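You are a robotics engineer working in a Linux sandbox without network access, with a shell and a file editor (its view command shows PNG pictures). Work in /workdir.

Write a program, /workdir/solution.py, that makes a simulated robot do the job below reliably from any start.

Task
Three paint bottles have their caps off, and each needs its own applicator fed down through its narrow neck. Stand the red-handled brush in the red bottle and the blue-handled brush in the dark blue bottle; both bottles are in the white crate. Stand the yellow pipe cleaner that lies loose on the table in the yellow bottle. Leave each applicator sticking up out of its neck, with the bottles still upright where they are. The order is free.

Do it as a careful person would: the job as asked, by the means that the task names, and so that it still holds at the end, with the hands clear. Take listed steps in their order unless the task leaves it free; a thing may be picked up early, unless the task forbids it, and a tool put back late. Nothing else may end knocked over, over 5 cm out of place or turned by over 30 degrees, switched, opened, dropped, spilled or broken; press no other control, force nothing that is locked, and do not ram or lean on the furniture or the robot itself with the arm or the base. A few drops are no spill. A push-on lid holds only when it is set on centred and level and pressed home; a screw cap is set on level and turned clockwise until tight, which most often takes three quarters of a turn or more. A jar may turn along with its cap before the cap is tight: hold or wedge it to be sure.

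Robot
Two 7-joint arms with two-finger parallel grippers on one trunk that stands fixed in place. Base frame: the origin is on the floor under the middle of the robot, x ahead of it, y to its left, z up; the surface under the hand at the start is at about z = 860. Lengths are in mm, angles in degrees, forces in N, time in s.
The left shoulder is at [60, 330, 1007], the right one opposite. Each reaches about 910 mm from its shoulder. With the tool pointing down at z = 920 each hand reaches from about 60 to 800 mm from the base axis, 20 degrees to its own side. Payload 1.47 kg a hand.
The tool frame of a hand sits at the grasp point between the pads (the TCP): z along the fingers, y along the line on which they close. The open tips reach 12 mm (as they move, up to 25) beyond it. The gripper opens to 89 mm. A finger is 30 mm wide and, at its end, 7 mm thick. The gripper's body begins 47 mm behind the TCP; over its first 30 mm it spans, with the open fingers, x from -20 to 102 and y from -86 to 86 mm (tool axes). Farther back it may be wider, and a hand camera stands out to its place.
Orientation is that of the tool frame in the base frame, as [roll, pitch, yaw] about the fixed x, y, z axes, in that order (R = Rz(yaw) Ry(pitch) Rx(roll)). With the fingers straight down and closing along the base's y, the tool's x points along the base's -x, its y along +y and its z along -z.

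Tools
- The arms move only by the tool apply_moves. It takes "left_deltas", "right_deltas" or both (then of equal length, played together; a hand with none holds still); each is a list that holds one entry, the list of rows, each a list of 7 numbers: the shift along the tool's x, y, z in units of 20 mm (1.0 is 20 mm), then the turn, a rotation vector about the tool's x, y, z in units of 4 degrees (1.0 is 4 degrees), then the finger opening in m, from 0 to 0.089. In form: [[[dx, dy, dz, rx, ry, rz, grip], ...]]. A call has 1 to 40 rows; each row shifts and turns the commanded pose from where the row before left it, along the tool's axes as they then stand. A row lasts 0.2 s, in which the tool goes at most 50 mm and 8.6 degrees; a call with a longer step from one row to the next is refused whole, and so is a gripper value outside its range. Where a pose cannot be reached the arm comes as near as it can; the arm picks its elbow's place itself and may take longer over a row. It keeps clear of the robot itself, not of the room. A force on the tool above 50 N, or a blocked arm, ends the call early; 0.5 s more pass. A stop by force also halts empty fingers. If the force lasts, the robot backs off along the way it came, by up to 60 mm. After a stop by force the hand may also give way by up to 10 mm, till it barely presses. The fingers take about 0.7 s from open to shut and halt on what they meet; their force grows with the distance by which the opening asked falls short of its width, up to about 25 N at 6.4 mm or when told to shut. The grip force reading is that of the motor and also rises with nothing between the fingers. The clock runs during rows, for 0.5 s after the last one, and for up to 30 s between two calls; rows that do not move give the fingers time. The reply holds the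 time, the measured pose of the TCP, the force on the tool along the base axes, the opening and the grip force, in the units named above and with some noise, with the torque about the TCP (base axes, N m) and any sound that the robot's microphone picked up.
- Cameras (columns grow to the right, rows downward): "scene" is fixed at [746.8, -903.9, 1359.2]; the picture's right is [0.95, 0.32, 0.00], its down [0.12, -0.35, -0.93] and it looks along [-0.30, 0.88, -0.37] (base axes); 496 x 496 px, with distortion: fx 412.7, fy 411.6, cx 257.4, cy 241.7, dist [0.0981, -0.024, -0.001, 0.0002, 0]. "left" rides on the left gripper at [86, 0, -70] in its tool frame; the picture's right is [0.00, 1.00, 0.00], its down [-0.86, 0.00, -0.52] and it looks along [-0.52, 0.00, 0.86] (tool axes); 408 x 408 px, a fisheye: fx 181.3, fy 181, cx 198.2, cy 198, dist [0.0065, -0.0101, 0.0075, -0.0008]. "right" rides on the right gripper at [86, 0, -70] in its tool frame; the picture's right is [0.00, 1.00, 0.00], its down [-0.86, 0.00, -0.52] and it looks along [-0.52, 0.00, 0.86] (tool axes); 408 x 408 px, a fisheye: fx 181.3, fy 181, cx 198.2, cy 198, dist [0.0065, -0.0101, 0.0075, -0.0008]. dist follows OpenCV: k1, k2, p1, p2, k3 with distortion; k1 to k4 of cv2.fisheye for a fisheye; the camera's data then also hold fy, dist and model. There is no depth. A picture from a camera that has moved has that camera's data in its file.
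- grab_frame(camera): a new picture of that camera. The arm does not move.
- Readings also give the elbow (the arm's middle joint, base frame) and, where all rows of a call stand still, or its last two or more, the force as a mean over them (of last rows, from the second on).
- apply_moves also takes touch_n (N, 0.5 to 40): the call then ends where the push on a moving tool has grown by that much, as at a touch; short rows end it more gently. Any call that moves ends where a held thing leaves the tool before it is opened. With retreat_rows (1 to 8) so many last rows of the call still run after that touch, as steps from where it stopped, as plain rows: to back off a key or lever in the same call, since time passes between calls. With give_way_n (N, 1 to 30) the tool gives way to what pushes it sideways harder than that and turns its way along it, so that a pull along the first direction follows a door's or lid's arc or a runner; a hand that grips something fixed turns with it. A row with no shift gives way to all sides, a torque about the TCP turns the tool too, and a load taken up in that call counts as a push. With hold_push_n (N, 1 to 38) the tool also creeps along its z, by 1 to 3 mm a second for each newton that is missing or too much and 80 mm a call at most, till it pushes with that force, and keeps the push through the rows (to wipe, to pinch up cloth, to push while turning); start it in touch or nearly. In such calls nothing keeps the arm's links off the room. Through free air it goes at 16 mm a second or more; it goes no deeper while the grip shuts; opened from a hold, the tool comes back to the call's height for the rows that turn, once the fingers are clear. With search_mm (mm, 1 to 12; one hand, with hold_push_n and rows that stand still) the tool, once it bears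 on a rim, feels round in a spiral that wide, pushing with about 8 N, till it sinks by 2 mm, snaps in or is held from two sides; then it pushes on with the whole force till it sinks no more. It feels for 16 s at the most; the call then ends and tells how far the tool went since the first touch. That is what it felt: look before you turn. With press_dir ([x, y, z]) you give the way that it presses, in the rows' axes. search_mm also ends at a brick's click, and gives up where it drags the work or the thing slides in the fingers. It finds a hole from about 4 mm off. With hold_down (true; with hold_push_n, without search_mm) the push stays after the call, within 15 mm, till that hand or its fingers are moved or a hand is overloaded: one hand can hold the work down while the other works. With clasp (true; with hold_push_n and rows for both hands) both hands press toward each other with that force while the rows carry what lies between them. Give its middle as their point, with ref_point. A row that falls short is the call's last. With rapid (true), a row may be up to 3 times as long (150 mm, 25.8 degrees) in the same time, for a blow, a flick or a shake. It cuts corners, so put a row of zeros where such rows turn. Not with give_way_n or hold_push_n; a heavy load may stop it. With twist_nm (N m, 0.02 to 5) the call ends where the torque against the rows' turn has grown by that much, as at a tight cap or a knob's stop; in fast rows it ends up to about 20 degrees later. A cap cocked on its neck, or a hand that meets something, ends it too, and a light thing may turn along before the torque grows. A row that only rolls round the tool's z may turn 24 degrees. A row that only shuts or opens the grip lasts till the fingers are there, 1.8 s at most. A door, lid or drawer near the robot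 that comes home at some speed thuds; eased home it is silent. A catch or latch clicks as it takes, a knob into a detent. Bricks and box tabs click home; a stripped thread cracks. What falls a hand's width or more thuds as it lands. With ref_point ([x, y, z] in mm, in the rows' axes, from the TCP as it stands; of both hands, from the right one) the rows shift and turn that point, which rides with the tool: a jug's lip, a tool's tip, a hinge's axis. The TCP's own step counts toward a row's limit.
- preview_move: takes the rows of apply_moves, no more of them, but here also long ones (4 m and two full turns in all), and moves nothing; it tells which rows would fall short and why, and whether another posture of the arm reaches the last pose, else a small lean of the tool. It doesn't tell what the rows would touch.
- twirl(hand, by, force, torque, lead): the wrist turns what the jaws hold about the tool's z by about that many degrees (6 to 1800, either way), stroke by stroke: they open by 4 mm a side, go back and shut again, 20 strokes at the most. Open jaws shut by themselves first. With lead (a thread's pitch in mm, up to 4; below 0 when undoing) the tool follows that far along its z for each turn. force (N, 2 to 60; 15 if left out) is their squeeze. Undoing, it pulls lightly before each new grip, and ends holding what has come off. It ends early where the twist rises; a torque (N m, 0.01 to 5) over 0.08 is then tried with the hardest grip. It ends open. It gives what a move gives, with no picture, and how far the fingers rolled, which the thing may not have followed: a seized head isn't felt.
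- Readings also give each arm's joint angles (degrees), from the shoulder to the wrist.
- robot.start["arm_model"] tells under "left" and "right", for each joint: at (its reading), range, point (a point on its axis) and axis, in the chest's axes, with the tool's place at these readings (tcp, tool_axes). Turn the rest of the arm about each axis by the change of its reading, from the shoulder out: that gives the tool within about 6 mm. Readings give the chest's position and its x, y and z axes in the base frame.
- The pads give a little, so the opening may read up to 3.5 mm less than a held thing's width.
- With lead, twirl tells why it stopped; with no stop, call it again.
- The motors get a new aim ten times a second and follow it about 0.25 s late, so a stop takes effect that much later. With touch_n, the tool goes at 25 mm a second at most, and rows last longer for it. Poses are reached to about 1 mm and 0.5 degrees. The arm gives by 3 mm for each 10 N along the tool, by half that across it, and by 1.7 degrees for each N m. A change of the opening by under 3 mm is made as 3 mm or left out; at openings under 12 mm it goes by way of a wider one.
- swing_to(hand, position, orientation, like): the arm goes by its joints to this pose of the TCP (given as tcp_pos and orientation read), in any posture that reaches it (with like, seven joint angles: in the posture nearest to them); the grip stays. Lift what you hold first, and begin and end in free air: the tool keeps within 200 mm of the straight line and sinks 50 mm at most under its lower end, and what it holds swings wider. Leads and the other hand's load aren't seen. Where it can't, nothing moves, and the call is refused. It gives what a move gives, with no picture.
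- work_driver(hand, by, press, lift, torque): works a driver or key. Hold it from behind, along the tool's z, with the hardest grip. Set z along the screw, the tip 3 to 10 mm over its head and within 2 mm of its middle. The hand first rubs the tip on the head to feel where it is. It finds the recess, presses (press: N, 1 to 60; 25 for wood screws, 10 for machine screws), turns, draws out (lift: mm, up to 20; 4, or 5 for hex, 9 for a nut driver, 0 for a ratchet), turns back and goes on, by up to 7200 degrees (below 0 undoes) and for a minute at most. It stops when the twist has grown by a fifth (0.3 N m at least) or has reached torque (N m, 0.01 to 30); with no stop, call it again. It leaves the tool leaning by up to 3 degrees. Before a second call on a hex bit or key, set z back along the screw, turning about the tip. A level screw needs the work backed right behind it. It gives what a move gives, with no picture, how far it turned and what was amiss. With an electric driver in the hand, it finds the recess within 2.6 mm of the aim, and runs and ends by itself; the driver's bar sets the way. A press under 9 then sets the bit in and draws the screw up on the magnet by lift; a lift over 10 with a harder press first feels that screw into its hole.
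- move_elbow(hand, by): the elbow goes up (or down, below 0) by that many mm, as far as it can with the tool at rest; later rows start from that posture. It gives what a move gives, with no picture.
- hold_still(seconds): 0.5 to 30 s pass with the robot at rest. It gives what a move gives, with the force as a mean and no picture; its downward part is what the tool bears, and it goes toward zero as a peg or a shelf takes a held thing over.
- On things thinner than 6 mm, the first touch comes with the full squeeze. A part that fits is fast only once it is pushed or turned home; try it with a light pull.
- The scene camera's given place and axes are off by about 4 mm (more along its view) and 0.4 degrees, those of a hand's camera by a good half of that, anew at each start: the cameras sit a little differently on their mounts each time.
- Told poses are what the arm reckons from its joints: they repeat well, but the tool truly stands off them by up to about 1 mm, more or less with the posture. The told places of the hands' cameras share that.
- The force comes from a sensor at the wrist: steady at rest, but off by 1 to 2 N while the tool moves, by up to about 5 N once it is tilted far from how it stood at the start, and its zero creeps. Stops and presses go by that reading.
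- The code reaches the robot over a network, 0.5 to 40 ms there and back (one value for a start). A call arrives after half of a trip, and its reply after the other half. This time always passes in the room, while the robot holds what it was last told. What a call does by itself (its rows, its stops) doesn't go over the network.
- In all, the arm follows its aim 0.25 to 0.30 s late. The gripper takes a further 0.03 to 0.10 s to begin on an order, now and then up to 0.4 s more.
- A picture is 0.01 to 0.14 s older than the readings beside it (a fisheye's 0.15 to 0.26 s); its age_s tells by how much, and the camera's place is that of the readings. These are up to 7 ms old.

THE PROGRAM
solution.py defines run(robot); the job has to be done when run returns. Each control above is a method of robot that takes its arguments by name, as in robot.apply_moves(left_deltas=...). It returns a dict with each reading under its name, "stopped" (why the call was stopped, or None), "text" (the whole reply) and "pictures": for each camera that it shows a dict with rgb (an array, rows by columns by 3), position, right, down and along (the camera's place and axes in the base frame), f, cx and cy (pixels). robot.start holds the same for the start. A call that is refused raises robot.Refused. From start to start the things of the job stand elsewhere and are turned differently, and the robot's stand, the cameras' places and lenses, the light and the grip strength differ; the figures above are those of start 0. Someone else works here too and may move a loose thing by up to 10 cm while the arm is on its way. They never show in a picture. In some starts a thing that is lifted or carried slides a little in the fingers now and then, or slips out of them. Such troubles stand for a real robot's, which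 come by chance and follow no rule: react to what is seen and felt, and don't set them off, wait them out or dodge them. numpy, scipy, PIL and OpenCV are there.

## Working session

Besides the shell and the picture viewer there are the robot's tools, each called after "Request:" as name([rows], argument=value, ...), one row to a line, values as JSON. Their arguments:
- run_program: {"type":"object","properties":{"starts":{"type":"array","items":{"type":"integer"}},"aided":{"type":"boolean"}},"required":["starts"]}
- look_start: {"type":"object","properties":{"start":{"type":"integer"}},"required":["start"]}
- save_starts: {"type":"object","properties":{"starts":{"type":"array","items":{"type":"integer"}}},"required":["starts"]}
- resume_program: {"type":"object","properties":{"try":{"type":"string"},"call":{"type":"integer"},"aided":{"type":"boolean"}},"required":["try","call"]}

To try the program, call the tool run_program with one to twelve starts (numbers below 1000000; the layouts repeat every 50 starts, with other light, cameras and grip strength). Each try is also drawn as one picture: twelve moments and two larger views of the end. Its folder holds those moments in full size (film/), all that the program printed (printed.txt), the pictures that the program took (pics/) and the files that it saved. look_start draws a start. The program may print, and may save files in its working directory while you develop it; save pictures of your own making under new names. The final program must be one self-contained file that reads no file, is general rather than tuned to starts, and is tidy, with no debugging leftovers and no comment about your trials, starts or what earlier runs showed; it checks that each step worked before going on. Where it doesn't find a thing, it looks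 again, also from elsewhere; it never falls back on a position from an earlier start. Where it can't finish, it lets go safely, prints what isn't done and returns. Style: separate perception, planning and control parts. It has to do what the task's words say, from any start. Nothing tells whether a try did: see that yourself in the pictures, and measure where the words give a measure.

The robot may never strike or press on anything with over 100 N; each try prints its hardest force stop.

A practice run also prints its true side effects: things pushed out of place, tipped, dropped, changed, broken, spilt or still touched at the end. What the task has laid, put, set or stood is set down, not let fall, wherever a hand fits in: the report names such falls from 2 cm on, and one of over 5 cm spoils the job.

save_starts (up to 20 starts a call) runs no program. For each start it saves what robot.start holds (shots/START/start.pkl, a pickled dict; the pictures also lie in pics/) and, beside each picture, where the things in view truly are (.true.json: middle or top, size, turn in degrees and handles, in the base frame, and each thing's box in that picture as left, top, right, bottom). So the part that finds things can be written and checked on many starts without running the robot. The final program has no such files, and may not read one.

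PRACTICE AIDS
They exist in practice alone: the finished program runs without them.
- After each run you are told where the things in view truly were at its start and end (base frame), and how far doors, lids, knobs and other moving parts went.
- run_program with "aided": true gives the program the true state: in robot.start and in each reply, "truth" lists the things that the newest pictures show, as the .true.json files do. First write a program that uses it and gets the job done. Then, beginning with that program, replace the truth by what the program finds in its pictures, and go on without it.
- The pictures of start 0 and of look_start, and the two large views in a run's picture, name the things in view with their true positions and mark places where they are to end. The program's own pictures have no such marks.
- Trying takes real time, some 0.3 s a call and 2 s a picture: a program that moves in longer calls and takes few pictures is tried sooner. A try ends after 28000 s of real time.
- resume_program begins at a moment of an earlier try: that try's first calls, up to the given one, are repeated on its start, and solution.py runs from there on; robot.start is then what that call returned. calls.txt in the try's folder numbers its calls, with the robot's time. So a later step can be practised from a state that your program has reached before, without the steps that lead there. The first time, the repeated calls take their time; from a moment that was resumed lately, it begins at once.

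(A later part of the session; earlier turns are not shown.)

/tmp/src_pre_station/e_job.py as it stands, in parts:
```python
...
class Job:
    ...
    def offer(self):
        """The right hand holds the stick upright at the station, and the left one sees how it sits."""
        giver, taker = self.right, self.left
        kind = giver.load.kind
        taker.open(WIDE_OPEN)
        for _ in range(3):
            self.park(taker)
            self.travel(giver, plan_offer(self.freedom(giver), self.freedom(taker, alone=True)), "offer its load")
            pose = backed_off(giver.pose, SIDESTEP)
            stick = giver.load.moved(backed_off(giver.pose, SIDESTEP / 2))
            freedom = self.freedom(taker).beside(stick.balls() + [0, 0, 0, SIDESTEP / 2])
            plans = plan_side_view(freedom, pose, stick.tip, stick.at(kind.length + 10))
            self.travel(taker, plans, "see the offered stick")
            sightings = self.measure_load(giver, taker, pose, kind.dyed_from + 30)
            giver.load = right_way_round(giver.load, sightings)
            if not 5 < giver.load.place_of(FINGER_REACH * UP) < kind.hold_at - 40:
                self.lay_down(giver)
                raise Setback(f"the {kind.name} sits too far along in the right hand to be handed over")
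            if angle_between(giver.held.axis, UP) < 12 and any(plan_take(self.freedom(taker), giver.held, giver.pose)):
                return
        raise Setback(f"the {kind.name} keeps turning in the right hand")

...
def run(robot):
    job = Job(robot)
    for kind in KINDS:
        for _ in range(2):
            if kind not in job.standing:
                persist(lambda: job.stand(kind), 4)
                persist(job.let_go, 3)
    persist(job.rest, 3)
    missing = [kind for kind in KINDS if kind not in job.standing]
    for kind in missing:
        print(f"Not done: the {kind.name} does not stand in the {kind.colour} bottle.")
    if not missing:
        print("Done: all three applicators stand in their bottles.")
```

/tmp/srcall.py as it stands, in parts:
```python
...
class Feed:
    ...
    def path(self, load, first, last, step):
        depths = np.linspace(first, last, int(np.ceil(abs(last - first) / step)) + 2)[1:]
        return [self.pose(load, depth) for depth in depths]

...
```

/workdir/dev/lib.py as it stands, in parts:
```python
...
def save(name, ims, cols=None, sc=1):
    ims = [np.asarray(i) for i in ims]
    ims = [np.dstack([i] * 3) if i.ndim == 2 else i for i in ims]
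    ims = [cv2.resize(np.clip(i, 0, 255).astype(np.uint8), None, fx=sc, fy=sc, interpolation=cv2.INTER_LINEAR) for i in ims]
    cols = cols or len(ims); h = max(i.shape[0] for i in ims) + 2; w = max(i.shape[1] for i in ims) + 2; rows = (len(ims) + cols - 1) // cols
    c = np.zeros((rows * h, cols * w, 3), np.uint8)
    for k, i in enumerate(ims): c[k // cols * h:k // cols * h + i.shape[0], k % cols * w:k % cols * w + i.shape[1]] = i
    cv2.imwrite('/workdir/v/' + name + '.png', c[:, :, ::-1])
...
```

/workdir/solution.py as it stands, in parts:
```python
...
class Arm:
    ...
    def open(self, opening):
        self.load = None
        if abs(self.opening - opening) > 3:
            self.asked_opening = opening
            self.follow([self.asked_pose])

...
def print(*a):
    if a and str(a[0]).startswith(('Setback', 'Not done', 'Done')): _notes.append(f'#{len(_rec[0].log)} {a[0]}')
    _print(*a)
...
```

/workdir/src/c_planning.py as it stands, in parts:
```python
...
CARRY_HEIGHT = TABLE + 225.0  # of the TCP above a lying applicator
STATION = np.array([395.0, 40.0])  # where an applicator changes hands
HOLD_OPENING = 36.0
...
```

View /workdir/v/ortho.png

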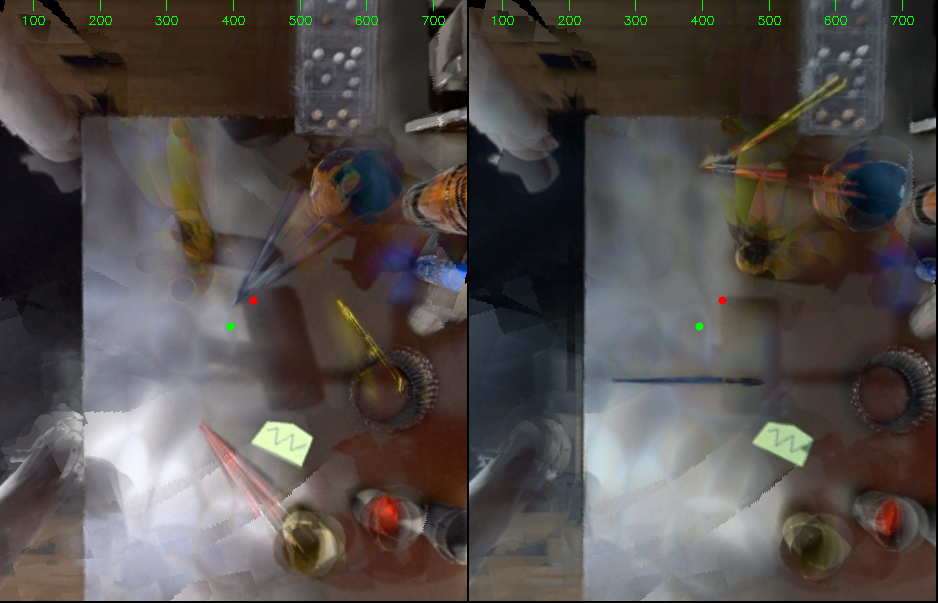

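```bash
cd /workdir; python3 - <<'E'
import re
p='src/c_planning.py'; s=open(p).read()
s=s.replace("STATION = np.array([395.0, 40.0])  # where an applicator changes hands","STATION = np.array([395.0, 40.0])  # where an applicator changes hands, over the open part of the table")
open(p,'w').write(s)
p='src/e_job.py'; s=open(p).read()
s=s.replace("""        for _ in range(2):
            if kind not in job.standing:""","""        for _ in range(3):
            if kind not in job.standing:""")
open(p,'w').write(s)
E
./build.sh final; awk 'length>120{print FILENAME": "FNR}' solution.py; wc -l solution.py; python3 -m pyflakes solution.py 2>&1 | head; python3 - <<'E'
import ast,re,collections
s=open('/workdir/solution.py').read(); t=ast.parse(s)
names=[]
for n in ast.walk(t):
    if isinstance(n,(ast.FunctionDef,ast.ClassDef)): names.append(n.name)
for n in t.body:
    if isinstance(n,ast.Assign):
        names+= [x.id for tg in n.targets for x in ast.walk(tg) if isinstance(x,ast.Name)]
print('used once only:',[n for n in names if len(re.findall(r'\b'+n+r'\b',s))<2])
print([l for l in s.split('\n') if re.search(r'truth|pickle|open\(.*["\']|debug|start [0-9]|trial run',l)])
E
cp solution.py /tmp/solution_final4.py; rm -rf /tmp/src_final4; cp -r src /tmp/src_final4; md5sum solution.py
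```

```text
1649 solution.py
python3.13: No module named pyflakes
used once only: ['run']
[]
f445c260c8d863b842902a48741d51bc  solution.py
```

Request:
run_program(starts=[136,137,138,139,140,141,142,143,144,145,146,147])

```text
start 136: the program ran to its end; ended at 371 s after 209 calls; force stops 0; side effects: none; picture: runs/036_start136/film.png
truly, at the start (base frame, mm): art brush middle [452.0, -157.0, 865.0], turned -104.0 degrees; paint red top [800.0, 37.0, 871.0], turned 180.0 degrees; art brush middle [245.0, -12.0, 865.0], turned 97.0 degrees; paint blue top [848.0, 74.0, 871.0], turned 180.0 degrees; pipe cleaner middle [226.0, -222.0, 855.0], turned 90.0 degrees; paint yellow top [376.0, -154.0, 864.0], turned -94.0 degrees; paint bottle middle [376.0, -154.0, 933.0], turned -94.0 degrees; scribbled scrap middle [474.0, 159.0, 860.0], turned -152.0 degrees; paint bowl middle [543.0, -203.0, 918.0], turned 180.0 degrees; paint bowl middle [543.0, -203.0, 910.0], turned 180.0 degrees; paint bowl middle [543.0, -203.0, 903.0], turned 180.0 degrees; left snap tab of the clear bead box middle [488.0, -363.0, 890.0], turned to -0.0 degrees (shut 0.0, open 60.0); paint bowl middle [543.0, -203.0, 895.0], turned 180.0 degrees; mixing pot middle [500.0, 295.0, 890.0], turned 180.0 degrees; paint bowl middle [543.0, -203.0, 888.0], turned 180.0 degrees; foil dish middle [624.0, 87.0, 872.0], turned 180.0 degrees
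truly, at the end (base frame, mm): art brush middle [798.0, 39.0, 983.0], turned -112.0 degrees; paint red top [800.0, 37.0, 871.0], turned 180.0 degrees; art brush middle [847.0, 75.0, 983.0], turned -5.0 degrees; paint blue top [848.0, 74.0, 871.0], turned 180.0 degrees; pipe cleaner middle [373.0, -145.0, 989.0], turned 35.0 degrees; paint yellow top [376.0, -154.0, 864.0], turned -94.0 degrees; right snap tab of the clear bead box middle [492.0, -503.0, 890.0], turned to -0.0 degrees (shut 0.0, open 60.0); left snap tab of the clear bead box middle [488.0, -363.0, 890.0], turned to -0.0 degrees (shut 0.0, open 60.0); clear bead box lid middle [545.0, -431.0, 892.0], turned to -0.0 degrees (shut 0.0, open 100.0); wooden plaque middle [510.0, 510.0, 864.0], turned 180.0 degrees; rubber stamp middle [490.0, 630.0, 899.0], turned -102.0 degrees; wooden bead middle [548.0, -497.0, 869.0], turned 180.0 degrees; glue stick cap middle [490.0, 730.0, 943.0], turned -90.0 degrees; clear bead box middle [544.0, -431.0, 875.0], turned -179.0 degrees; mixing pot middle [500.0, 295.0, 890.0], turned 180.0 degrees; wooden bead middle [555.0, -409.0, 869.0], turned 180.0 degrees
truly, parts that move: left snap tab of the clear bead box turns from 0 (shut) to 60 (open) degrees: -0 at the start, -0 to -0 on the way, -0 at the end; right snap tab of the clear bead box turns from 0 (shut) to 60 (open) degrees: -0 at the start, -0 to -0 on the way, -0 at the end; clear bead box lid turns from 0 (shut) to 100 (open) degrees: -0 at the start, -0 to -0 on the way, -0 at the end; craft glue pump slides from 0 (shut) to 13 (open) mm: -0 at the start, -0 to -0 on the way, -0 at the end
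Done: all three applicators stand in their bottles.

start 137: the program ran to its end; ended at 408 s after 242 calls; force stops 0; side effects: none; picture: runs/036_start137/film.png
truly, at the start (base frame, mm): art brush middle [350.0, 0.0, 865.0], turned 180.0 degrees; paint red top [850.0, 37.0, 871.0], turned 180.0 degrees; art brush middle [383.0, 42.0, 865.0], turned 176.0 degrees; paint blue top [898.0, 74.0, 871.0], turned 180.0 degrees; pipe cleaner middle [276.0, -222.0, 855.0], turned 90.0 degrees; paint yellow top [461.0, -179.0, 864.0], turned -180.0 degrees; paint bottle middle [461.0, -179.0, 933.0], turned -180.0 degrees; scribbled scrap middle [524.0, 159.0, 860.0], turned -152.0 degrees; mixing pot middle [550.0, 295.0, 890.0], turned 180.0 degrees; paint bowl middle [593.0, -203.0, 918.0], turned 180.0 degrees; paint bowl middle [593.0, -203.0, 910.0], turned 180.0 degrees; paint bowl middle [593.0, -203.0, 903.0], turned 180.0 degrees; paint bowl middle [593.0, -203.0, 895.0], turned 180.0 degrees; paint bowl middle [593.0, -203.0, 888.0], turned 180.0 degrees; left snap tab of the clear bead box middle [538.0, -363.0, 890.0], turned to -0.0 degrees (shut 0.0, open 60.0); paint pot middle [655.0, 262.0, 890.0], turned 180.0 degrees
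truly, at the end (base frame, mm): art brush middle [850.0, 38.0, 983.0], turned -13.0 degrees; paint red top [850.0, 37.0, 871.0], turned 180.0 degrees; art brush middle [898.0, 77.0, 983.0], turned -33.0 degrees; paint blue top [898.0, 74.0, 871.0], turned -180.0 degrees; pipe cleaner middle [471.0, -177.0, 993.0], turned -61.0 degrees; paint yellow top [461.0, -179.0, 864.0], turned -180.0 degrees; right snap tab of the clear bead box middle [542.0, -503.0, 890.0], turned to -0.0 degrees (shut 0.0, open 60.0); left snap tab of the clear bead box middle [538.0, -363.0, 890.0], turned to -0.0 degrees (shut 0.0, open 60.0); clear bead box lid middle [595.0, -431.0, 892.0], turned to -0.0 degrees (shut 0.0, open 100.0); rubber stamp middle [540.0, 630.0, 899.0], turned -102.0 degrees; wooden plaque middle [560.0, 510.0, 864.0], turned 180.0 degrees; glue stick cap middle [540.0, 730.0, 943.0], turned -90.0 degrees; paint bottle middle [461.0, -179.0, 933.0], turned -180.0 degrees; mixing pot middle [550.0, 295.0, 890.0], turned 180.0 degrees; wooden bead middle [598.0, -497.0, 869.0], turned 180.0 degrees; clear bead box middle [594.0, -431.0, 875.0], turned -179.0 degrees
truly, parts that move: left snap tab of the clear bead box turns from 0 (shut) to 60 (open) degrees: -0 at the start, -0 to -0 on the way, -0 at the end; right snap tab of the clear bead box turns from 0 (shut) to 60 (open) degrees: -0 at the start, -0 to -0 on the way, -0 at the end; craft glue pump slides from 0 (shut) to 13 (open) mm: -0 at the start, -0 to -0 on the way, -0 at the end; clear bead box lid turns from 0 (shut) to 100 (open) degrees: -0 at the start, -0 to -0 on the way, -0 at the end
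Setback: the left hand ended 357 mm and 105 degrees off its aim (stopped: stopped (right hand): the held thing left the tool; the commanded pose is now the measured one).
Done: all three applicators stand in their bottles.

start 138: the program ran to its end; ended at 304 s after 176 calls; force stops 0; side effects: none; picture: runs/036_start138/film.png
truly, at the start (base frame, mm): art brush middle [240.0, -141.0, 865.0], turned -151.0 degrees; paint red top [800.0, -13.0, 871.0], turned 180.0 degrees; art brush middle [316.0, 17.0, 865.0], turned 173.0 degrees; paint blue top [848.0, 24.0, 871.0], turned 180.0 degrees; pipe cleaner middle [226.0, -272.0, 855.0], turned 90.0 degrees; paint yellow top [486.0, 10.0, 864.0], turned 41.0 degrees; paint bottle middle [486.0, 10.0, 933.0], turned 41.0 degrees; scribbled scrap middle [474.0, 109.0, 860.0], turned -152.0 degrees; paint bowl middle [543.0, -253.0, 918.0], turned 180.0 degrees; paint bowl middle [543.0, -253.0, 910.0], turned 180.0 degrees; paint bowl middle [543.0, -253.0, 903.0], turned 180.0 degrees; mixing pot middle [500.0, 245.0, 890.0], turned 180.0 degrees; paint bowl middle [543.0, -253.0, 895.0], turned 180.0 degrees; paint bowl middle [543.0, -253.0, 888.0], turned 180.0 degrees; left snap tab of the clear bead box middle [488.0, -413.0, 890.0], turned to -0.0 degrees (shut 0.0, open 60.0); paint pot middle [605.0, 212.0, 890.0], turned 180.0 degrees
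truly, at the end (base frame, mm): art brush middle [798.0, -13.0, 983.0], turned -19.0 degrees; paint red top [799.0, -13.0, 871.0], turned 180.0 degrees; art brush middle [846.0, 24.0, 983.0], turned -18.0 degrees; paint blue top [848.0, 24.0, 871.0], turned 180.0 degrees; pipe cleaner middle [482.0, 19.0, 991.0], turned 42.0 degrees; paint yellow top [486.0, 10.0, 864.0], turned 41.0 degrees; left snap tab of the clear bead box middle [488.0, -413.0, 890.0], turned to -0.0 degrees (shut 0.0, open 60.0); right snap tab of the clear bead box middle [492.0, -553.0, 890.0], turned to -0.0 degrees (shut 0.0, open 60.0); glue stick cap middle [490.0, 680.0, 943.0], turned -90.0 degrees; rubber stamp middle [490.0, 580.0, 899.0], turned -102.0 degrees; clear bead box lid middle [545.0, -481.0, 892.0], turned to -0.0 degrees (shut 0.0, open 100.0); wooden plaque middle [510.0, 460.0, 864.0], turned 180.0 degrees; wooden bead middle [525.0, -465.0, 869.0], turned 180.0 degrees; wooden bead middle [539.0, -516.0, 869.0], turned 180.0 degrees; clear bead box middle [544.0, -481.0, 875.0], turned -179.0 degrees; glue stick middle [490.0, 680.0, 904.0], turned -90.0 degrees
truly, parts that move: left snap tab of the clear bead box turns from 0 (shut) to 60 (open) degrees: -0 at the start, -0 to -0 on the way, -0 at the end; right snap tab of the clear bead box turns from 0 (shut) to 60 (open) degrees: -0 at the start, -0 to -0 on the way, -0 at the end; craft glue pump slides from 0 (shut) to 13 (open) mm: -0 at the start, -0 to -0 on the way, -0 at the end; clear bead box lid turns from 0 (shut) to 100 (open) degrees: -0 at the start, -0 to -0 on the way, -0 at the end
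Done: all three applicators stand in their bottles.

start 139: the program ran to its end; ended at 307 s after 181 calls; force stops 0; side effects: none; picture: runs/036_start139/film.png
truly, at the start (base frame, mm): art brush middle [299.0, -9.0, 865.0], turned 5.0 degrees; paint red top [800.0, 37.0, 871.0], turned 180.0 degrees; art brush middle [320.0, 146.0, 865.0], turned -59.0 degrees; paint blue top [848.0, 74.0, 871.0], turned 180.0 degrees; pipe cleaner middle [226.0, -222.0, 855.0], turned 90.0 degrees; paint yellow top [436.0, -87.0, 864.0], turned -86.0 degrees; paint bottle middle [436.0, -87.0, 933.0], turned -86.0 degrees; paint bowl middle [543.0, -203.0, 918.0], turned 180.0 degrees; paint bowl middle [543.0, -203.0, 910.0], turned 180.0 degrees; paint bowl middle [543.0, -203.0, 903.0], turned 180.0 degrees; paint bowl middle [543.0, -203.0, 895.0], turned 180.0 degrees; paint bowl middle [543.0, -203.0, 888.0], turned 180.0 degrees; scribbled scrap middle [474.0, 159.0, 860.0], turned -152.0 degrees; left snap tab of the clear bead box middle [488.0, -363.0, 890.0], turned to -0.0 degrees (shut 0.0, open 60.0); mixing pot middle [500.0, 295.0, 890.0], turned 180.0 degrees; craft feather middle [675.0, -209.0, 937.0], turned 151.0 degrees
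truly, at the end (base frame, mm): art brush middle [798.0, 37.0, 983.0], turned -6.0 degrees; paint red top [800.0, 37.0, 871.0], turned 180.0 degrees; art brush middle [847.0, 75.0, 983.0], turned 0.0 degrees; paint blue top [848.0, 74.0, 871.0], turned 180.0 degrees; pipe cleaner middle [430.0, -79.0, 992.0], turned 47.0 degrees; paint yellow top [436.0, -87.0, 864.0], turned -86.0 degrees; right snap tab of the clear bead box middle [492.0, -503.0, 890.0], turned to -0.0 degrees (shut 0.0, open 60.0); left snap tab of the clear bead box middle [488.0, -363.0, 890.0], turned to -0.0 degrees (shut 0.0, open 60.0); clear bead box lid middle [545.0, -431.0, 892.0], turned to -0.0 degrees (shut 0.0, open 100.0); wooden plaque middle [510.0, 510.0, 864.0], turned 180.0 degrees; rubber stamp middle [490.0, 630.0, 899.0], turned -102.0 degrees; wooden bead middle [548.0, -497.0, 869.0], turned 180.0 degrees; clear bead box middle [544.0, -431.0, 875.0], turned -179.0 degrees; glue stick cap middle [490.0, 730.0, 943.0], turned -90.0 degrees; mixing pot middle [500.0, 295.0, 890.0], turned 180.0 degrees; wooden stirrer middle [550.0, 440.0, 861.0], turned 176.0 degrees
truly, parts that move: left snap tab of the clear bead box turns from 0 (shut) to 60 (open) degrees: -0 at the start, -0 to -0 on the way, -0 at the end; right snap tab of the clear bead box turns from 0 (shut) to 60 (open) degrees: -0 at the start, -0 to -0 on the way, -0 at the end; clear bead box lid turns from 0 (shut) to 100 (open) degrees: -0 at the start, -0 to -0 on the way, -0 at the end; left snap tab of the frosted bead box turns from 0 (shut) to 60 (open) degrees: -0 at the start, -0 to -0 on the way, -0 at the end; craft glue pump slides from 0 (shut) to 13 (open) mm: -0 at the start, -0 to -0 on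 the way, -0 at the end
Done: all three applicators stand in their bottles.

start 140: the program ran to its end; ended at 304 s after 168 calls; force stops 0; side effects: none; picture: runs/036_start140/film.png
truly, at the start (base frame, mm): art brush middle [305.0, -34.0, 865.0], turned 171.0 degrees; paint red top [800.0, 37.0, 871.0], turned 180.0 degrees; art brush middle [329.0, 112.0, 865.0], turned 56.0 degrees; paint blue top [848.0, 74.0, 871.0], turned 180.0 degrees; pipe cleaner middle [226.0, -222.0, 855.0], turned 90.0 degrees; paint yellow top [431.0, -145.0, 864.0], turned -149.0 degrees; paint bottle middle [431.0, -145.0, 933.0], turned -149.0 degrees; scribbled scrap middle [474.0, 159.0, 860.0], turned -152.0 degrees; mixing pot middle [500.0, 295.0, 890.0], turned 180.0 degrees; paint bowl middle [543.0, -203.0, 918.0], turned 180.0 degrees; paint bowl middle [543.0, -203.0, 910.0], turned 180.0 degrees; paint bowl middle [543.0, -203.0, 903.0], turned 180.0 degrees; paint bowl middle [543.0, -203.0, 895.0], turned 180.0 degrees; paint bowl middle [543.0, -203.0, 888.0], turned 180.0 degrees; left snap tab of the clear bead box middle [488.0, -363.0, 890.0], turned to -0.0 degrees (shut 0.0, open 60.0); paint pot middle [605.0, 262.0, 890.0], turned 180.0 degrees
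truly, at the end (base frame, mm): art brush middle [799.0, 37.0, 983.0], turned -8.0 degrees; paint red top [800.0, 37.0, 871.0], turned 180.0 degrees; art brush middle [847.0, 75.0, 983.0], turned -18.0 degrees; paint blue top [848.0, 74.0, 871.0], turned 180.0 degrees; pipe cleaner middle [441.0, -140.0, 993.0], turned -45.0 degrees; paint yellow top [431.0, -145.0, 864.0], turned -149.0 degrees; right snap tab of the clear bead box middle [492.0, -503.0, 890.0], turned to -0.0 degrees (shut 0.0, open 60.0); left snap tab of the clear bead box middle [488.0, -363.0, 890.0], turned to -0.0 degrees (shut 0.0, open 60.0); clear bead box lid middle [545.0, -431.0, 892.0], turned to -0.0 degrees (shut 0.0, open 100.0); wooden plaque middle [510.0, 510.0, 864.0], turned 180.0 degrees; rubber stamp middle [490.0, 630.0, 899.0], turned -102.0 degrees; wooden bead middle [548.0, -497.0, 869.0], turned 180.0 degrees; mixing pot middle [500.0, 295.0, 890.0], turned 180.0 degrees; glue stick cap middle [490.0, 730.0, 943.0], turned -90.0 degrees; clear bead box middle [544.0, -431.0, 875.0], turned -179.0 degrees; wooden stirrer middle [550.0, 440.0, 861.0], turned 176.0 degrees
truly, parts that move: left snap tab of the clear bead box turns from 0 (shut) to 60 (open) degrees: -0 at the start, -0 to -0 on the way, -0 at the end; right snap tab of the clear bead box turns from 0 (shut) to 60 (open) degrees: -0 at the start, -0 to -0 on the way, -0 at the end; clear bead box lid turns from 0 (shut) to 100 (open) degrees: -0 at the start, -0 to -0 on the way, -0 at the end; craft glue pump slides from 0 (shut) to 13 (open) mm: -0 at the start, -0 to -0 on the way, -0 at the end
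Done: all three applicators stand in their bottles.

start 141: the program ran to its end; ended at 353 s after 273 calls; force stops 0; side effects: none; picture: runs/036_start141/film.png
truly, at the start (base frame, mm): art brush middle [375.0, 70.0, 865.0], turned -2.0 degrees; paint red top [800.0, 137.0, 871.0], turned 180.0 degrees; art brush middle [239.0, 216.0, 865.0], turned -55.0 degrees; paint blue top [848.0, 174.0, 871.0], turned 180.0 degrees; pipe cleaner middle [226.0, -122.0, 855.0], turned 90.0 degrees; paint yellow top [220.0, 35.0, 864.0], turned -7.0 degrees; paint bowl middle [543.0, -103.0, 918.0], turned 180.0 degrees; paint bowl middle [543.0, -103.0, 910.0], turned 180.0 degrees; paint bottle middle [220.0, 35.0, 933.0], turned -7.0 degrees; paint bowl middle [543.0, -103.0, 903.0], turned 180.0 degrees; paint bowl middle [543.0, -103.0, 895.0], turned 180.0 degrees; left snap tab of the clear bead box middle [488.0, -263.0, 890.0], turned to -0.0 degrees (shut 0.0, open 60.0); paint bowl middle [543.0, -103.0, 888.0], turned 180.0 degrees; scribbled scrap middle [474.0, 259.0, 860.0], turned -152.0 degrees; craft feather middle [667.0, -110.0, 931.0], turned 147.0 degrees; craft feather middle [675.0, -109.0, 937.0], turned 151.0 degrees
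truly, at the end (base frame, mm): art brush middle [800.0, 140.0, 983.0], turned -106.0 degrees; paint red top [800.0, 137.0, 871.0], turned 180.0 degrees; art brush middle [239.0, 216.0, 865.0], turned -55.0 degrees; paint blue top [848.0, 174.0, 871.0], turned 180.0 degrees; pipe cleaner middle [231.0, 36.0, 993.0], turned -68.0 degrees; paint yellow top [220.0, 35.0, 864.0], turned -7.0 degrees; right snap tab of the clear bead box middle [492.0, -403.0, 890.0], turned to -0.0 degrees (shut 0.0, open 60.0); mixing pot middle [500.0, 395.0, 890.0], turned 180.0 degrees; left snap tab of the frosted bead box middle [510.0, -593.0, 890.0], turned to -0.0 degrees (shut 0.0, open 60.0); clear bead box lid middle [545.0, -331.0, 892.0], turned to -0.0 degrees (shut 0.0, open 100.0); wooden bead middle [548.0, -397.0, 869.0], turned 180.0 degrees; wooden bead middle [546.0, -556.0, 869.0], turned 180.0 degrees; left snap tab of the clear bead box middle [488.0, -263.0, 890.0], turned to -0.0 degrees (shut 0.0, open 60.0); wooden plaque middle [510.0, 610.0, 864.0], turned 180.0 degrees; wooden stirrer middle [550.0, 540.0, 861.0], turned 176.0 degrees; wooden bead middle [572.0, -431.0, 869.0], turned 180.0 degrees
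truly, parts that move: left snap tab of the clear bead box turns from 0 (shut) to 60 (open) degrees: -0 at the start, -0 to -0 on the way, -0 at the end; right snap tab of the clear bead box turns from 0 (shut) to 60 (open) degrees: -0 at the start, -0 to -0 on the way, -0 at the end; left snap tab of the frosted bead box turns from 0 (shut) to 60 (open) degrees: -0 at the start, -0 to -0 on the way, -0 at the end; clear bead box lid turns from 0 (shut) to 100 (open) degrees: -0 at the start, -0 to -0 on the way, -0 at the end; frosted bead box lid turns from 0 (shut) to 100 (open) degrees: -0 at the start, -0 to -0 on the way, -0 at the end
Setback: the blue bottle is not where it was seen.
Setback: the blue bottle is not where it was seen.
Setback: the blue bottle is not where it was seen.
Setback: the blue bottle is not where it was seen.
Setback: the blue bottle is not to be seen.
Setback: the blue bottle is not to be seen.
Setback: the blue bottle is not where it was seen.
Setback: the blue bottle is not to be seen.
Setback: the blue bottle is not to be seen.
Setback: the blue bottle is not to be seen.
Setback: the blue bottle is not to be seen.
Setback: the blue bottle is not to be seen.
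Not done: the blue brush does not stand in the blue bottle.

start 142: the program ran to its end; ended at 362 s after 202 calls; force stops 0; side effects: none; picture: runs/036_start142/film.png
truly, at the start (base frame, mm): art brush middle [344.0, -62.0, 865.0], turned -178.0 degrees; paint red top [800.0, -13.0, 871.0], turned 180.0 degrees; art brush middle [262.0, 63.0, 865.0], turned 44.0 degrees; paint blue top [848.0, 24.0, 871.0], turned 180.0 degrees; pipe cleaner middle [226.0, -272.0, 855.0], turned 90.0 degrees; paint yellow top [379.0, -212.0, 864.0], turned -68.0 degrees; paint bottle middle [379.0, -212.0, 933.0], turned -68.0 degrees; paint bowl middle [543.0, -253.0, 918.0], turned 180.0 degrees; scribbled scrap middle [474.0, 109.0, 860.0], turned -152.0 degrees; paint bowl middle [543.0, -253.0, 910.0], turned 180.0 degrees; paint bowl middle [543.0, -253.0, 903.0], turned 180.0 degrees; left snap tab of the clear bead box middle [488.0, -413.0, 890.0], turned to -0.0 degrees (shut 0.0, open 60.0); paint bowl middle [543.0, -253.0, 895.0], turned 180.0 degrees; mixing pot middle [500.0, 245.0, 890.0], turned 180.0 degrees; paint bowl middle [543.0, -253.0, 888.0], turned 180.0 degrees; paint pot middle [605.0, 212.0, 890.0], turned 180.0 degrees
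truly, at the end (base frame, mm): art brush middle [798.0, -14.0, 983.0], turned -2.0 degrees; paint red top [799.0, -13.0, 871.0], turned 180.0 degrees; art brush middle [846.0, 23.0, 983.0], turned -4.0 degrees; paint blue top [848.0, 24.0, 871.0], turned 180.0 degrees; pipe cleaner middle [387.0, -206.0, 991.0], turned -36.0 degrees; paint yellow top [379.0, -212.0, 864.0], turned -68.0 degrees; left snap tab of the clear bead box middle [488.0, -413.0, 890.0], turned to -0.0 degrees (shut 0.0, open 60.0); right snap tab of the clear bead box middle [492.0, -553.0, 890.0], turned to -0.0 degrees (shut 0.0, open 60.0); glue stick cap middle [490.0, 680.0, 943.0], turned -90.0 degrees; rubber stamp middle [490.0, 580.0, 899.0], turned -102.0 degrees; clear bead box lid middle [545.0, -481.0, 892.0], turned to -0.0 degrees (shut 0.0, open 100.0); paint bottle middle [379.0, -212.0, 933.0], turned -68.0 degrees; wooden plaque middle [510.0, 460.0, 864.0], turned 180.0 degrees; wooden bead middle [525.0, -465.0, 869.0], turned 180.0 degrees; wooden bead middle [539.0, -516.0, 869.0], turned 180.0 degrees; clear bead box middle [544.0, -481.0, 875.0], turned -179.0 degrees
truly, parts that move: left snap tab of the clear bead box turns from 0 (shut) to 60 (open) degrees: -0 at the start, -0 to -0 on the way, -0 at the end; right snap tab of the clear bead box turns from 0 (shut) to 60 (open) degrees: -0 at the start, -0 to -0 on the way, -0 at the end; clear bead box lid turns from 0 (shut) to 100 (open) degrees: -0 at the start, -0 to -0 on the way, -0 at the end; craft glue pump slides from 0 (shut) to 13 (open) mm: -0 at the start, -0 to -0 on the way, -0 at the end
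Done: all three applicators stand in their bottles.

start 143: the program ran to its end; ended at 383 s after 287 calls; force stops 0; side effects: none; picture: runs/036_start143/film.png
truly, at the start (base frame, mm): art brush middle [257.0, -19.0, 865.0], turned 42.0 degrees; paint red top [800.0, 37.0, 871.0], turned 180.0 degrees; art brush middle [354.0, 84.0, 865.0], turned 0.0 degrees; paint blue top [848.0, 74.0, 871.0], turned 180.0 degrees; pipe cleaner middle [226.0, -222.0, 855.0], turned 90.0 degrees; paint yellow top [383.0, -181.0, 864.0], turned -166.0 degrees; paint bottle middle [383.0, -181.0, 933.0], turned -166.0 degrees; paint bowl middle [543.0, -203.0, 918.0], turned 180.0 degrees; paint bowl middle [543.0, -203.0, 910.0], turned 180.0 degrees; left snap tab of the clear bead box middle [488.0, -363.0, 890.0], turned to -0.0 degrees (shut 0.0, open 60.0); paint bowl middle [543.0, -203.0, 903.0], turned 180.0 degrees; paint bowl middle [543.0, -203.0, 895.0], turned 180.0 degrees; paint bowl middle [543.0, -203.0, 888.0], turned 180.0 degrees; scribbled scrap middle [474.0, 159.0, 860.0], turned -152.0 degrees; wooden bead middle [545.0, -312.0, 869.0], turned 180.0 degrees; clear bead box lid middle [545.0, -431.0, 892.0], turned to -0.0 degrees (shut 0.0, open 100.0)
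truly, at the end (base frame, mm): art brush middle [798.0, 39.0, 983.0], turned -44.0 degrees; paint red top [800.0, 37.0, 871.0], turned 180.0 degrees; art brush middle [354.0, 84.0, 865.0], turned 0.0 degrees; paint blue top [848.0, 74.0, 871.0], turned 180.0 degrees; pipe cleaner middle [393.0, -179.0, 993.0], turned -59.0 degrees; paint yellow top [383.0, -181.0, 864.0], turned -166.0 degrees; right snap tab of the clear bead box middle [492.0, -503.0, 890.0], turned to -0.0 degrees (shut 0.0, open 60.0); left snap tab of the clear bead box middle [488.0, -363.0, 890.0], turned to -0.0 degrees (shut 0.0, open 60.0); clear bead box lid middle [545.0, -431.0, 892.0], turned to -0.0 degrees (shut 0.0, open 100.0); wooden plaque middle [510.0, 510.0, 864.0], turned 180.0 degrees; rubber stamp middle [490.0, 630.0, 899.0], turned -102.0 degrees; wooden bead middle [548.0, -497.0, 869.0], turned 180.0 degrees; clear bead box middle [544.0, -431.0, 875.0], turned -179.0 degrees; glue stick cap middle [490.0, 730.0, 943.0], turned -90.0 degrees; mixing pot middle [500.0, 295.0, 890.0], turned 180.0 degrees; paint bottle middle [383.0, -181.0, 933.0], turned -166.0 degrees
truly, parts that move: left snap tab of the clear bead box turns from 0 (shut) to 60 (open) degrees: -0 at the start, -0 to -0 on the way, -0 at the end; clear bead box lid turns from 0 (shut) to 100 (open) degrees: -0 at the start, -0 to -0 on the way, -0 at the end; right snap tab of the clear bead box turns from 0 (shut) to 60 (open) degrees: -0 at the start, -0 to -0 on the way, -0 at the end; craft glue pump slides from 0 (shut) to 13 (open) mm: -0 at the start, -0 to -0 on the way, -0 at the end; badges drawer slides from 0 (shut) to 110 (open) mm: 0 at the start, 0 to 0 on the way, 0 at the end
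Setback: the blue bottle is not where it was seen.
Setback: the blue bottle is not where it was seen.
Setback: the blue bottle is not to be seen.
Setback: the blue bottle is not where it was seen.
Setback: the blue bottle is not where it was seen.
Setback: the blue bottle is not to be seen.
Setback: the blue bottle is not where it was seen.
Setback: the blue bottle is not to be seen.
Setback: the blue bottle is not to be seen.
Setback: the blue bottle is not to be seen.
Setback: the blue bottle is not to be seen.
Setback: the blue bottle is not to be seen.
Not done: the blue brush does not stand in the blue bottle.

start 144: the program ran to its end; ended at 313 s after 173 calls; force stops 0; side effects: none; picture: runs/036_start144/film.png
truly, at the start (base frame, mm): art brush middle [349.0, 0.0, 865.0], turned 79.0 degrees; paint red top [850.0, -13.0, 871.0], turned 180.0 degrees; art brush middle [330.0, -156.0, 865.0], turned 11.0 degrees; paint blue top [898.0, 24.0, 871.0], turned 180.0 degrees; pipe cleaner middle [276.0, -272.0, 855.0], turned 90.0 degrees; paint yellow top [419.0, -329.0, 864.0], turned -164.0 degrees; scribbled scrap middle [524.0, 109.0, 860.0], turned -152.0 degrees; paint bottle middle [419.0, -329.0, 933.0], turned -164.0 degrees; mixing pot middle [550.0, 245.0, 890.0], turned 180.0 degrees; foil dish middle [674.0, 37.0, 872.0], turned 180.0 degrees; paint bowl middle [593.0, -253.0, 918.0], turned 180.0 degrees; paint pot middle [655.0, 212.0, 890.0], turned 180.0 degrees; paint bowl middle [593.0, -253.0, 910.0], turned 180.0 degrees; paint bowl middle [593.0, -253.0, 903.0], turned 180.0 degrees; paint bowl middle [593.0, -253.0, 895.0], turned 180.0 degrees; paint bowl middle [593.0, -253.0, 888.0], turned 180.0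 degrees
truly, at the end (base frame, mm): art brush middle [848.0, -13.0, 983.0], turned -9.0 degrees; paint red top [849.0, -13.0, 871.0], turned 180.0 degrees; art brush middle [897.0, 25.0, 983.0], turned -19.0 degrees; paint blue top [898.0, 24.0, 871.0], turned 180.0 degrees; pipe cleaner middle [419.0, -318.0, 992.0], turned 17.0 degrees; paint yellow top [419.0, -329.0, 864.0], turned -164.0 degrees; paint bottle middle [419.0, -329.0, 933.0], turned -164.0 degrees; left snap tab of the clear bead box middle [538.0, -413.0, 890.0], turned to -0.0 degrees (shut 0.0, open 60.0); right snap tab of the clear bead box middle [542.0, -553.0, 890.0], turned to -0.0 degrees (shut 0.0, open 60.0); glue stick cap middle [540.0, 680.0, 943.0], turned -90.0 degrees; rubber stamp middle [540.0, 580.0, 899.0], turned -102.0 degrees; clear bead box lid middle [595.0, -481.0, 892.0], turned to -0.0 degrees (shut 0.0, open 100.0); wooden plaque middle [560.0, 460.0, 864.0], turned 180.0 degrees; wooden bead middle [575.0, -465.0, 869.0], turned 180.0 degrees; wooden bead middle [573.0, -375.0, 869.0], turned 180.0 degrees; glue stick middle [540.0, 680.0, 904.0], turned -90.0 degrees
truly, parts that move: left snap tab of the clear bead box turns from 0 (shut) to 60 (open) degrees: -0 at the start, -0 to -0 on the way, -0 at the end; right snap tab of the clear bead box turns from 0 (shut) to 60 (open) degrees: -0 at the start, -0 to -0 on the way, -0 at the end; craft glue pump slides from 0 (shut) to 13 (open) mm: -0 at the start, -0 to -0 on the way, -0 at the end; clear bead box lid turns from 0 (shut) to 100 (open) degrees: -0 at the start, -0 to -0 on the way, -0 at the end
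Done: all three applicators stand in their bottles.

start 145: the program ran to its end; ended at 321 s after 169 calls; force stops 0; side effects: none; picture: runs/036_start145/film.png
truly, at the start (base frame, mm): art brush middle [315.0, -143.0, 865.0], turned -174.0 degrees; paint red top [800.0, 37.0, 871.0], turned 180.0 degrees; art brush middle [365.0, -58.0, 865.0], turned 4.0 degrees; paint blue top [848.0, 74.0, 871.0], turned 180.0 degrees; pipe cleaner middle [226.0, -222.0, 855.0], turned 90.0 degrees; paint yellow top [362.0, -225.0, 864.0], turned 115.0 degrees; paint bottle middle [362.0, -225.0, 933.0], turned 115.0 degrees; paint bowl middle [543.0, -203.0, 918.0], turned 180.0 degrees; paint bowl middle [543.0, -203.0, 910.0], turned 180.0 degrees; left snap tab of the clear bead box middle [488.0, -363.0, 890.0], turned to -0.0 degrees (shut 0.0, open 60.0); paint bowl middle [543.0, -203.0, 903.0], turned 180.0 degrees; paint bowl middle [543.0, -203.0, 895.0], turned 180.0 degrees; paint bowl middle [543.0, -203.0, 888.0], turned 180.0 degrees; clear bead box lid middle [545.0, -431.0, 892.0], turned to -0.0 degrees (shut 0.0, open 100.0); scribbled scrap middle [474.0, 159.0, 860.0], turned -152.0 degrees; craft feather middle [667.0, -210.0, 931.0], turned 147.0 degrees
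truly, at the end (base frame, mm): art brush middle [799.0, 35.0, 983.0], turned -2.0 degrees; paint red top [800.0, 37.0, 871.0], turned 180.0 degrees; art brush middle [847.0, 75.0, 983.0], turned -11.0 degrees; paint blue top [848.0, 74.0, 871.0], turned 180.0 degrees; pipe cleaner middle [371.0, -220.0, 993.0], turned -50.0 degrees; paint yellow top [362.0, -225.0, 864.0], turned 115.0 degrees; right snap tab of the clear bead box middle [492.0, -503.0, 890.0], turned to -0.0 degrees (shut 0.0, open 60.0); left snap tab of the clear bead box middle [488.0, -363.0, 890.0], turned to -0.0 degrees (shut 0.0, open 60.0); paint bottle middle [362.0, -225.0, 933.0], turned 115.0 degrees; clear bead box lid middle [545.0, -431.0, 892.0], turned to -0.0 degrees (shut 0.0, open 100.0); wooden plaque middle [510.0, 510.0, 864.0], turned 180.0 degrees; rubber stamp middle [490.0, 630.0, 899.0], turned -102.0 degrees; wooden bead middle [548.0, -497.0, 869.0], turned 180.0 degrees; mixing pot middle [500.0, 295.0, 890.0], turned 180.0 degrees; clear bead box middle [544.0, -431.0, 875.0], turned -179.0 degrees; glue stick cap middle [490.0, 730.0, 943.0], turned -90.0 degrees
truly, parts that move: left snap tab of the clear bead box turns from 0 (shut) to 60 (open) degrees: -0 at the start, -0 to -0 on the way, -0 at the end; clear bead box lid turns from 0 (shut) to 100 (open) degrees: -0 at the start, -0 to -0 on the way, -0 at the end; right snap tab of the clear bead box turns from 0 (shut) to 60 (open) degrees: -0 at the start, -0 to -0 on the way, -0 at the end; left snap tab of the frosted bead box turns from 0 (shut) to 60 (open) degrees: -0 at the start, -0 to -0 on the way, -0 at the end; craft glue pump slides from 0 (shut) to 13 (open) mm: -0 at the start, -0 to -0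 on the way, -0 at the end
Done: all three applicators stand in their bottles.

start 146: the program ran to its end; ended at 361 s after 205 calls; force stops 0; side effects: none; picture: runs/036_start146/film.png
truly, at the start (base frame, mm): art brush middle [356.0, -73.0, 865.0], turned 173.0 degrees; paint red top [850.0, 87.0, 871.0], turned 180.0 degrees; art brush middle [399.0, 96.0, 865.0], turned 111.0 degrees; paint blue top [898.0, 124.0, 871.0], turned 180.0 degrees; pipe cleaner middle [276.0, -172.0, 855.0], turned 90.0 degrees; paint yellow top [306.0, -7.0, 864.0], turned 74.0 degrees; paint bottle middle [306.0, -7.0, 933.0], turned 74.0 degrees; scribbled scrap middle [524.0, 209.0, 860.0], turned -152.0 degrees; paint bowl middle [593.0, -153.0, 918.0], turned 180.0 degrees; paint bowl middle [593.0, -153.0, 910.0], turned 180.0 degrees; paint bowl middle [593.0, -153.0, 903.0], turned 180.0 degrees; paint bowl middle [593.0, -153.0, 895.0], turned 180.0 degrees; paint bowl middle [593.0, -153.0, 888.0], turned 180.0 degrees; mixing pot middle [550.0, 345.0, 890.0], turned 180.0 degrees; left snap tab of the clear bead box middle [538.0, -313.0, 890.0], turned to -0.0 degrees (shut 0.0, open 60.0); foil dish middle [674.0, 137.0, 872.0], turned 180.0 degrees
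truly, at the end (base frame, mm): art brush middle [848.0, 87.0, 983.0], turned -1.0 degrees; paint red top [850.0, 87.0, 871.0], turned 180.0 degrees; art brush middle [897.0, 124.0, 983.0], turned 1.0 degrees; paint blue top [898.0, 124.0, 871.0], turned 180.0 degrees; pipe cleaner middle [315.0, 0.0, 994.0], turned -40.0 degrees; paint yellow top [306.0, -7.0, 864.0], turned 74.0 degrees; right snap tab of the clear bead box middle [542.0, -453.0, 890.0], turned to -0.0 degrees (shut 0.0, open 60.0); mixing pot middle [550.0, 345.0, 890.0], turned 180.0 degrees; left snap tab of the clear bead box middle [538.0, -313.0, 890.0], turned to -0.0 degrees (shut 0.0, open 60.0); clear bead box lid middle [595.0, -381.0, 892.0], turned to -0.0 degrees (shut 0.0, open 100.0); wooden plaque middle [560.0, 560.0, 864.0], turned 180.0 degrees; left snap tab of the frosted bead box middle [560.0, -643.0, 890.0], turned to -0.0 degrees (shut 0.0, open 60.0); wooden bead middle [598.0, -447.0, 869.0], turned 180.0 degrees; rubber stamp middle [540.0, 680.0, 899.0], turned -102.0 degrees; wooden stirrer middle [600.0, 490.0, 861.0], turned 176.0 degrees; clear bead box middle [594.0, -381.0, 875.0], turned -179.0 degrees
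truly, parts that move: left snap tab of the clear bead box turns from 0 (shut) to 60 (open) degrees: -0 at the start, -0 to -0 on the way, -0 at the end; right snap tab of the clear bead box turns from 0 (shut) to 60 (open) degrees: -0 at the start, -0 to -0 on the way, -0 at the end; clear bead box lid turns from 0 (shut) to 100 (open) degrees: -0 at the start, -0 to -0 on the way, -0 at the end; left snap tab of the frosted bead box turns from 0 (shut) to 60 (open) degrees: -0 at the start, -0 to -0 on the way, -0 at the end; craft glue pump slides from 0 (shut) to 13 (open) mm: -0 at the start, -0 to -0 on the way, -0 at the end
Done: all three applicators stand in their bottles.

start 147: the program ran to its end; ended at 336 s after 200 calls; force stops 0; side effects: none; picture: runs/036_start147/film.png
truly, at the start (base frame, mm): art brush middle [292.0, -63.0, 865.0], turned 61.0 degrees; paint red top [800.0, 37.0, 871.0], turned 180.0 degrees; art brush middle [253.0, 132.0, 865.0], turned 164.0 degrees; paint blue top [848.0, 74.0, 871.0], turned 180.0 degrees; pipe cleaner middle [226.0, -222.0, 855.0], turned 90.0 degrees; paint yellow top [391.0, -48.0, 864.0], turned 87.0 degrees; paint bottle middle [391.0, -48.0, 933.0], turned 87.0 degrees; paint bowl middle [543.0, -203.0, 918.0], turned 180.0 degrees; paint bowl middle [543.0, -203.0, 910.0], turned 180.0 degrees; paint bowl middle [543.0, -203.0, 903.0], turned 180.0 degrees; paint bowl middle [543.0, -203.0, 895.0], turned 180.0 degrees; paint bowl middle [543.0, -203.0, 888.0], turned 180.0 degrees; scribbled scrap middle [474.0, 159.0, 860.0], turned -152.0 degrees; left snap tab of the clear bead box middle [488.0, -363.0, 890.0], turned to -0.0 degrees (shut 0.0, open 60.0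); mixing pot middle [500.0, 295.0, 890.0], turned 180.0 degrees; craft feather middle [667.0, -210.0, 931.0], turned 147.0 degrees
truly, at the end (base frame, mm): art brush middle [799.0, 40.0, 983.0], turned -158.0 degrees; paint red top [800.0, 37.0, 871.0], turned 180.0 degrees; art brush middle [847.0, 75.0, 983.0], turned -11.0 degrees; paint blue top [848.0, 74.0, 871.0], turned 180.0 degrees; pipe cleaner middle [401.0, -44.0, 993.0], turned -59.0 degrees; paint yellow top [391.0, -48.0, 864.0], turned 87.0 degrees; right snap tab of the clear bead box middle [492.0, -503.0, 890.0], turned to -0.0 degrees (shut 0.0, open 60.0); left snap tab of the clear bead box middle [488.0, -363.0, 890.0], turned to -0.0 degrees (shut 0.0, open 60.0); clear bead box lid middle [545.0, -431.0, 892.0], turned to -0.0 degrees (shut 0.0, open 100.0); wooden plaque middle [510.0, 510.0, 864.0], turned 180.0 degrees; rubber stamp middle [490.0, 630.0, 899.0], turned -102.0 degrees; wooden bead middle [548.0, -497.0, 869.0], turned 180.0 degrees; glue stick cap middle [490.0, 730.0, 943.0], turned -90.0 degrees; clear bead box middle [544.0, -431.0, 875.0], turned -179.0 degrees; mixing pot middle [500.0, 295.0, 890.0], turned 180.0 degrees; wooden stirrer middle [550.0, 440.0, 861.0], turned 176.0 degrees
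truly, parts that move: left snap tab of the clear bead box turns from 0 (shut) to 60 (open) degrees: -0 at the start, -0 to -0 on the way, -0 at the end; right snap tab of the clear bead box turns from 0 (shut) to 60 (open) degrees: -0 at the start, -0 to -0 on the way, -0 at the end; clear bead box lid turns from 0 (shut) to 100 (open) degrees: -0 at the start, -0 to -0 on the way, -0 at the end; left snap tab of the frosted bead box turns from 0 (shut) to 60 (open) degrees: -0 at the start, -0 to -0 on the way, -0 at the end; craft glue pump slides from 0 (shut) to 13 (open) mm: -0 at the start, -0 to -0 on the way, -0 at the end
Setback: the red brush slipped out of the right hand.
Done: all three applicators stand in their bottles.
```

```bash
cd /workdir; ls runs/036_start141; ls runs/036_start141/pics | head -70 | tr '\n' ' '; echo; head -60 runs/036_start141/calls.txt | tr '\n' ';'; cat runs/036_start141/pics/$(ls runs/036_start141/pics | grep json | sed -n 15p)
```

```text
calls.txt
film
film.png
pics
printed.txt
solution.py
000_left.json 000_left.png 000_right.json 000_right.png 000_scene.json 000_scene.png 002_right.json 002_right.png 005_left.json 005_left.png 007_right.json 007_right.png 009_left.json 009_left.png 011_right.json 011_right.png 014_left.json 014_left.png 016_right.json 016_right.png 018_left.json 018_left.png 020_right.json 020_right.png 024_left.json 024_left.png 026_left.json 026_left.png 028_left.json 028_left.png 031_left.json 031_left.png 033_left.json 033_left.png 035_left.json 035_left.png 038_left.json 038_left.png 040_left.json 040_left.png 042_left.json 042_left.png 045_left.json 045_left.png 047_left.json 047_left.png 049_left.json 049_left.png 051_left.json 051_left.png 054_left.json 054_left.png 056_left.json 056_left.png 058_left.json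 058_left.png 061_left.json 061_left.png 063_left.json 063_left.png 066_left.json 066_left.png 068_left.json 068_left.png 070_left.json 070_left.png 072_left.json 072_left.png 075_left.json 075_left.png 
1 4.2 s swing_to;2 4.3 s grab_frame;3 7.7 s swing_to;4 7.7 s grab_frame;5 9.1 s swing_to;6 9.1 s grab_frame;7 10.5 s swing_to;8 10.5 s grab_frame;9 11.9 s swing_to;10 11.9 s grab_frame;11 13.1 s swing_to;12 13.1 s grab_frame;13 14.4 s swing_to;14 14.4 s grab_frame;15 15.6 s swing_to;16 15.6 s grab_frame;17 16.8 s swing_to;18 16.9 s grab_frame;19 34.2 s swing_to;20 35.6 s swing_to;21 35.7 s grab_frame;22 36.9 s swing_to;23 37.0 s grab_frame;24 37.9 s swing_to;25 37.9 s grab_frame;26 39.6 s swing_to;27 39.6 s grab_frame;28 41.7 s swing_to;29 41.7 s grab_frame;30 42.7 s swing_to;31 42.8 s grab_frame;32 45.4 s swing_to;33 45.4 s grab_frame;34 47.5 s swing_to;35 47.5 s grab_frame;36 49.3 s swing_to;37 49.3 s grab_frame;38 50.8 s swing_to;39 50.9 s grab_frame;40 52.9 s swing_to;41 52.9 s grab_frame;42 53.9 s swing_to;43 54.0 s grab_frame;44 55.8 s swing_to;45 55.8 s grab_frame;46 57.0 s swing_to;47 57.1 s grab_frame;48 58.0 s swing_to;49 58.0 s grab_frame;50 60.7 s swing_to;51 60.7 s grab_frame;52 63.4 s swing_to;53 63.4 s grab_frame;54 67.3 s swing_to;55 67.4 s grab_frame;56 69.3 s swing_to;57 69.3 s grab_frame;58 70.6 s swing_to;59 70.6 s grab_frame;60 71.6 s swing_to;{"position": [720.6, -30.3, 1229.2], "right": [-0.5589, -0.8246, -0.0883], "down": [-0.8117, 0.5657, -0.1451], "along": [0.1696, -0.0095, -0.9855], "f": 181.3, "cx": 198.2, "cy": 198.0, "fy": 181.0, "dist": [0.0065, -0.0101, 0.0075, -0.0008], "model": "fisheye", "age_s": 0.227}
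```

```bash
cd /workdir; cat > /tmp/m.py <<'E'
import sys; sys.path.insert(0,'/workdir/dev')
from lib import *
for run in ('036_start141','036_start143'):
    fs=sorted(glob.glob(f'runs/{run}/pics/*_left.png'))
    fs=[f for f in fs if int(f.split('/')[-1][:3])>=22][:6]
    print(fs)
    save('m_'+run[-3:],[cv2.imread(f)[:,:,::-1] for f in fs],cols=3)
E
python3 /tmp/m.py; ls dev; sed -n 40,80p dev/lib.py
```

```text
['runs/036_start141/pics/024_left.png', 'runs/036_start141/pics/026_left.png', 'runs/036_start141/pics/028_left.png', 'runs/036_start141/pics/031_left.png', 'runs/036_start141/pics/033_left.png', 'runs/036_start141/pics/035_left.png']
['runs/036_start143/pics/024_left.png', 'runs/036_start143/pics/026_left.png', 'runs/036_start143/pics/028_left.png', 'runs/036_start143/pics/031_left.png', 'runs/036_start143/pics/033_left.png', 'runs/036_start143/pics/035_left.png']
aided_job.py
base.py
closetest.py
cratetest.py
cratetest2.py
ends.py
events.py
exp_hold.py
fake.py
fakeall.sh
feedgrid.py
feedopts.py
flats.py
grid.py
held_maps.py
hook.py
hookdata.py
hookscore.py
hooktest.py
lib.py
lyingtest.py
mounts.py
necktest.py
p.sh
pics.py
propclut.py
propped.py
props.py
replay.py
score.py
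selfclear.py
show.py
sing.py
sink.py
survtest.py
trap.py
yeltest.py
        if x[0] == '@stick': return Stick(KIND[x[1]], *x[2:])
        if x[0] == '@match': return Match(x[1], thaw(R, x[2]))
    if isinstance(x, list): return [thaw(R, y) for y in x]
    return x
def seen_of(run): return pickle.load(open(glob.glob(f'/workdir/runs/{run}*/seen.pkl'.replace('/.*', ''))[0], 'rb'))
def truth_near(R, n, name, near):
    ts = [t for k in (n, n - 1) for t in R.truth(k, name)][:None if not R.truth(n, name) else len(R.truth(n, name))]
    return min(ts, key=lambda t: np.linalg.norm(np.array(t.get('centre', t.get('top'))) - near), default=None)
def stick_error(R, n, st):
    """along, across, yaw error of a stick in the base frame"""
    c = st.at(83.5) + 9 * st.bend if st.kind.hook else st.at(112.5)
    t = truth_near(R, n, 'pipe cleaner' if st.kind.hook else 'art brush', c)
    if t is None: return None
    d = c - t['centre']; a = d @ st.axis
    if abs(st.axis[2]) < .3: e = ((azimuth(st.axis) - t['yaw']) % 360 - 180) if not st.kind.hook else np.nan
    else: e = (azimuth(st.bend) - t["yaw"] - 78 + 180) % 360 - 180 if st.kind.hook else np.nan
    tilt = angle_between(st.axis, UP) - (t['tilt'] if st.kind.hook else 90 - t['tilt'])
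    return a, np.linalg.norm(d - a * st.axis), e, tilt
def neck_truth(R, n, colour):
    for k in range(n, 0, -1):
        if isinstance(R.log[k - 1][2], dict) and (t := R.truth(k, 'paint ' + colour)): return np.array(t[0]['top']) + 142 * UP
```

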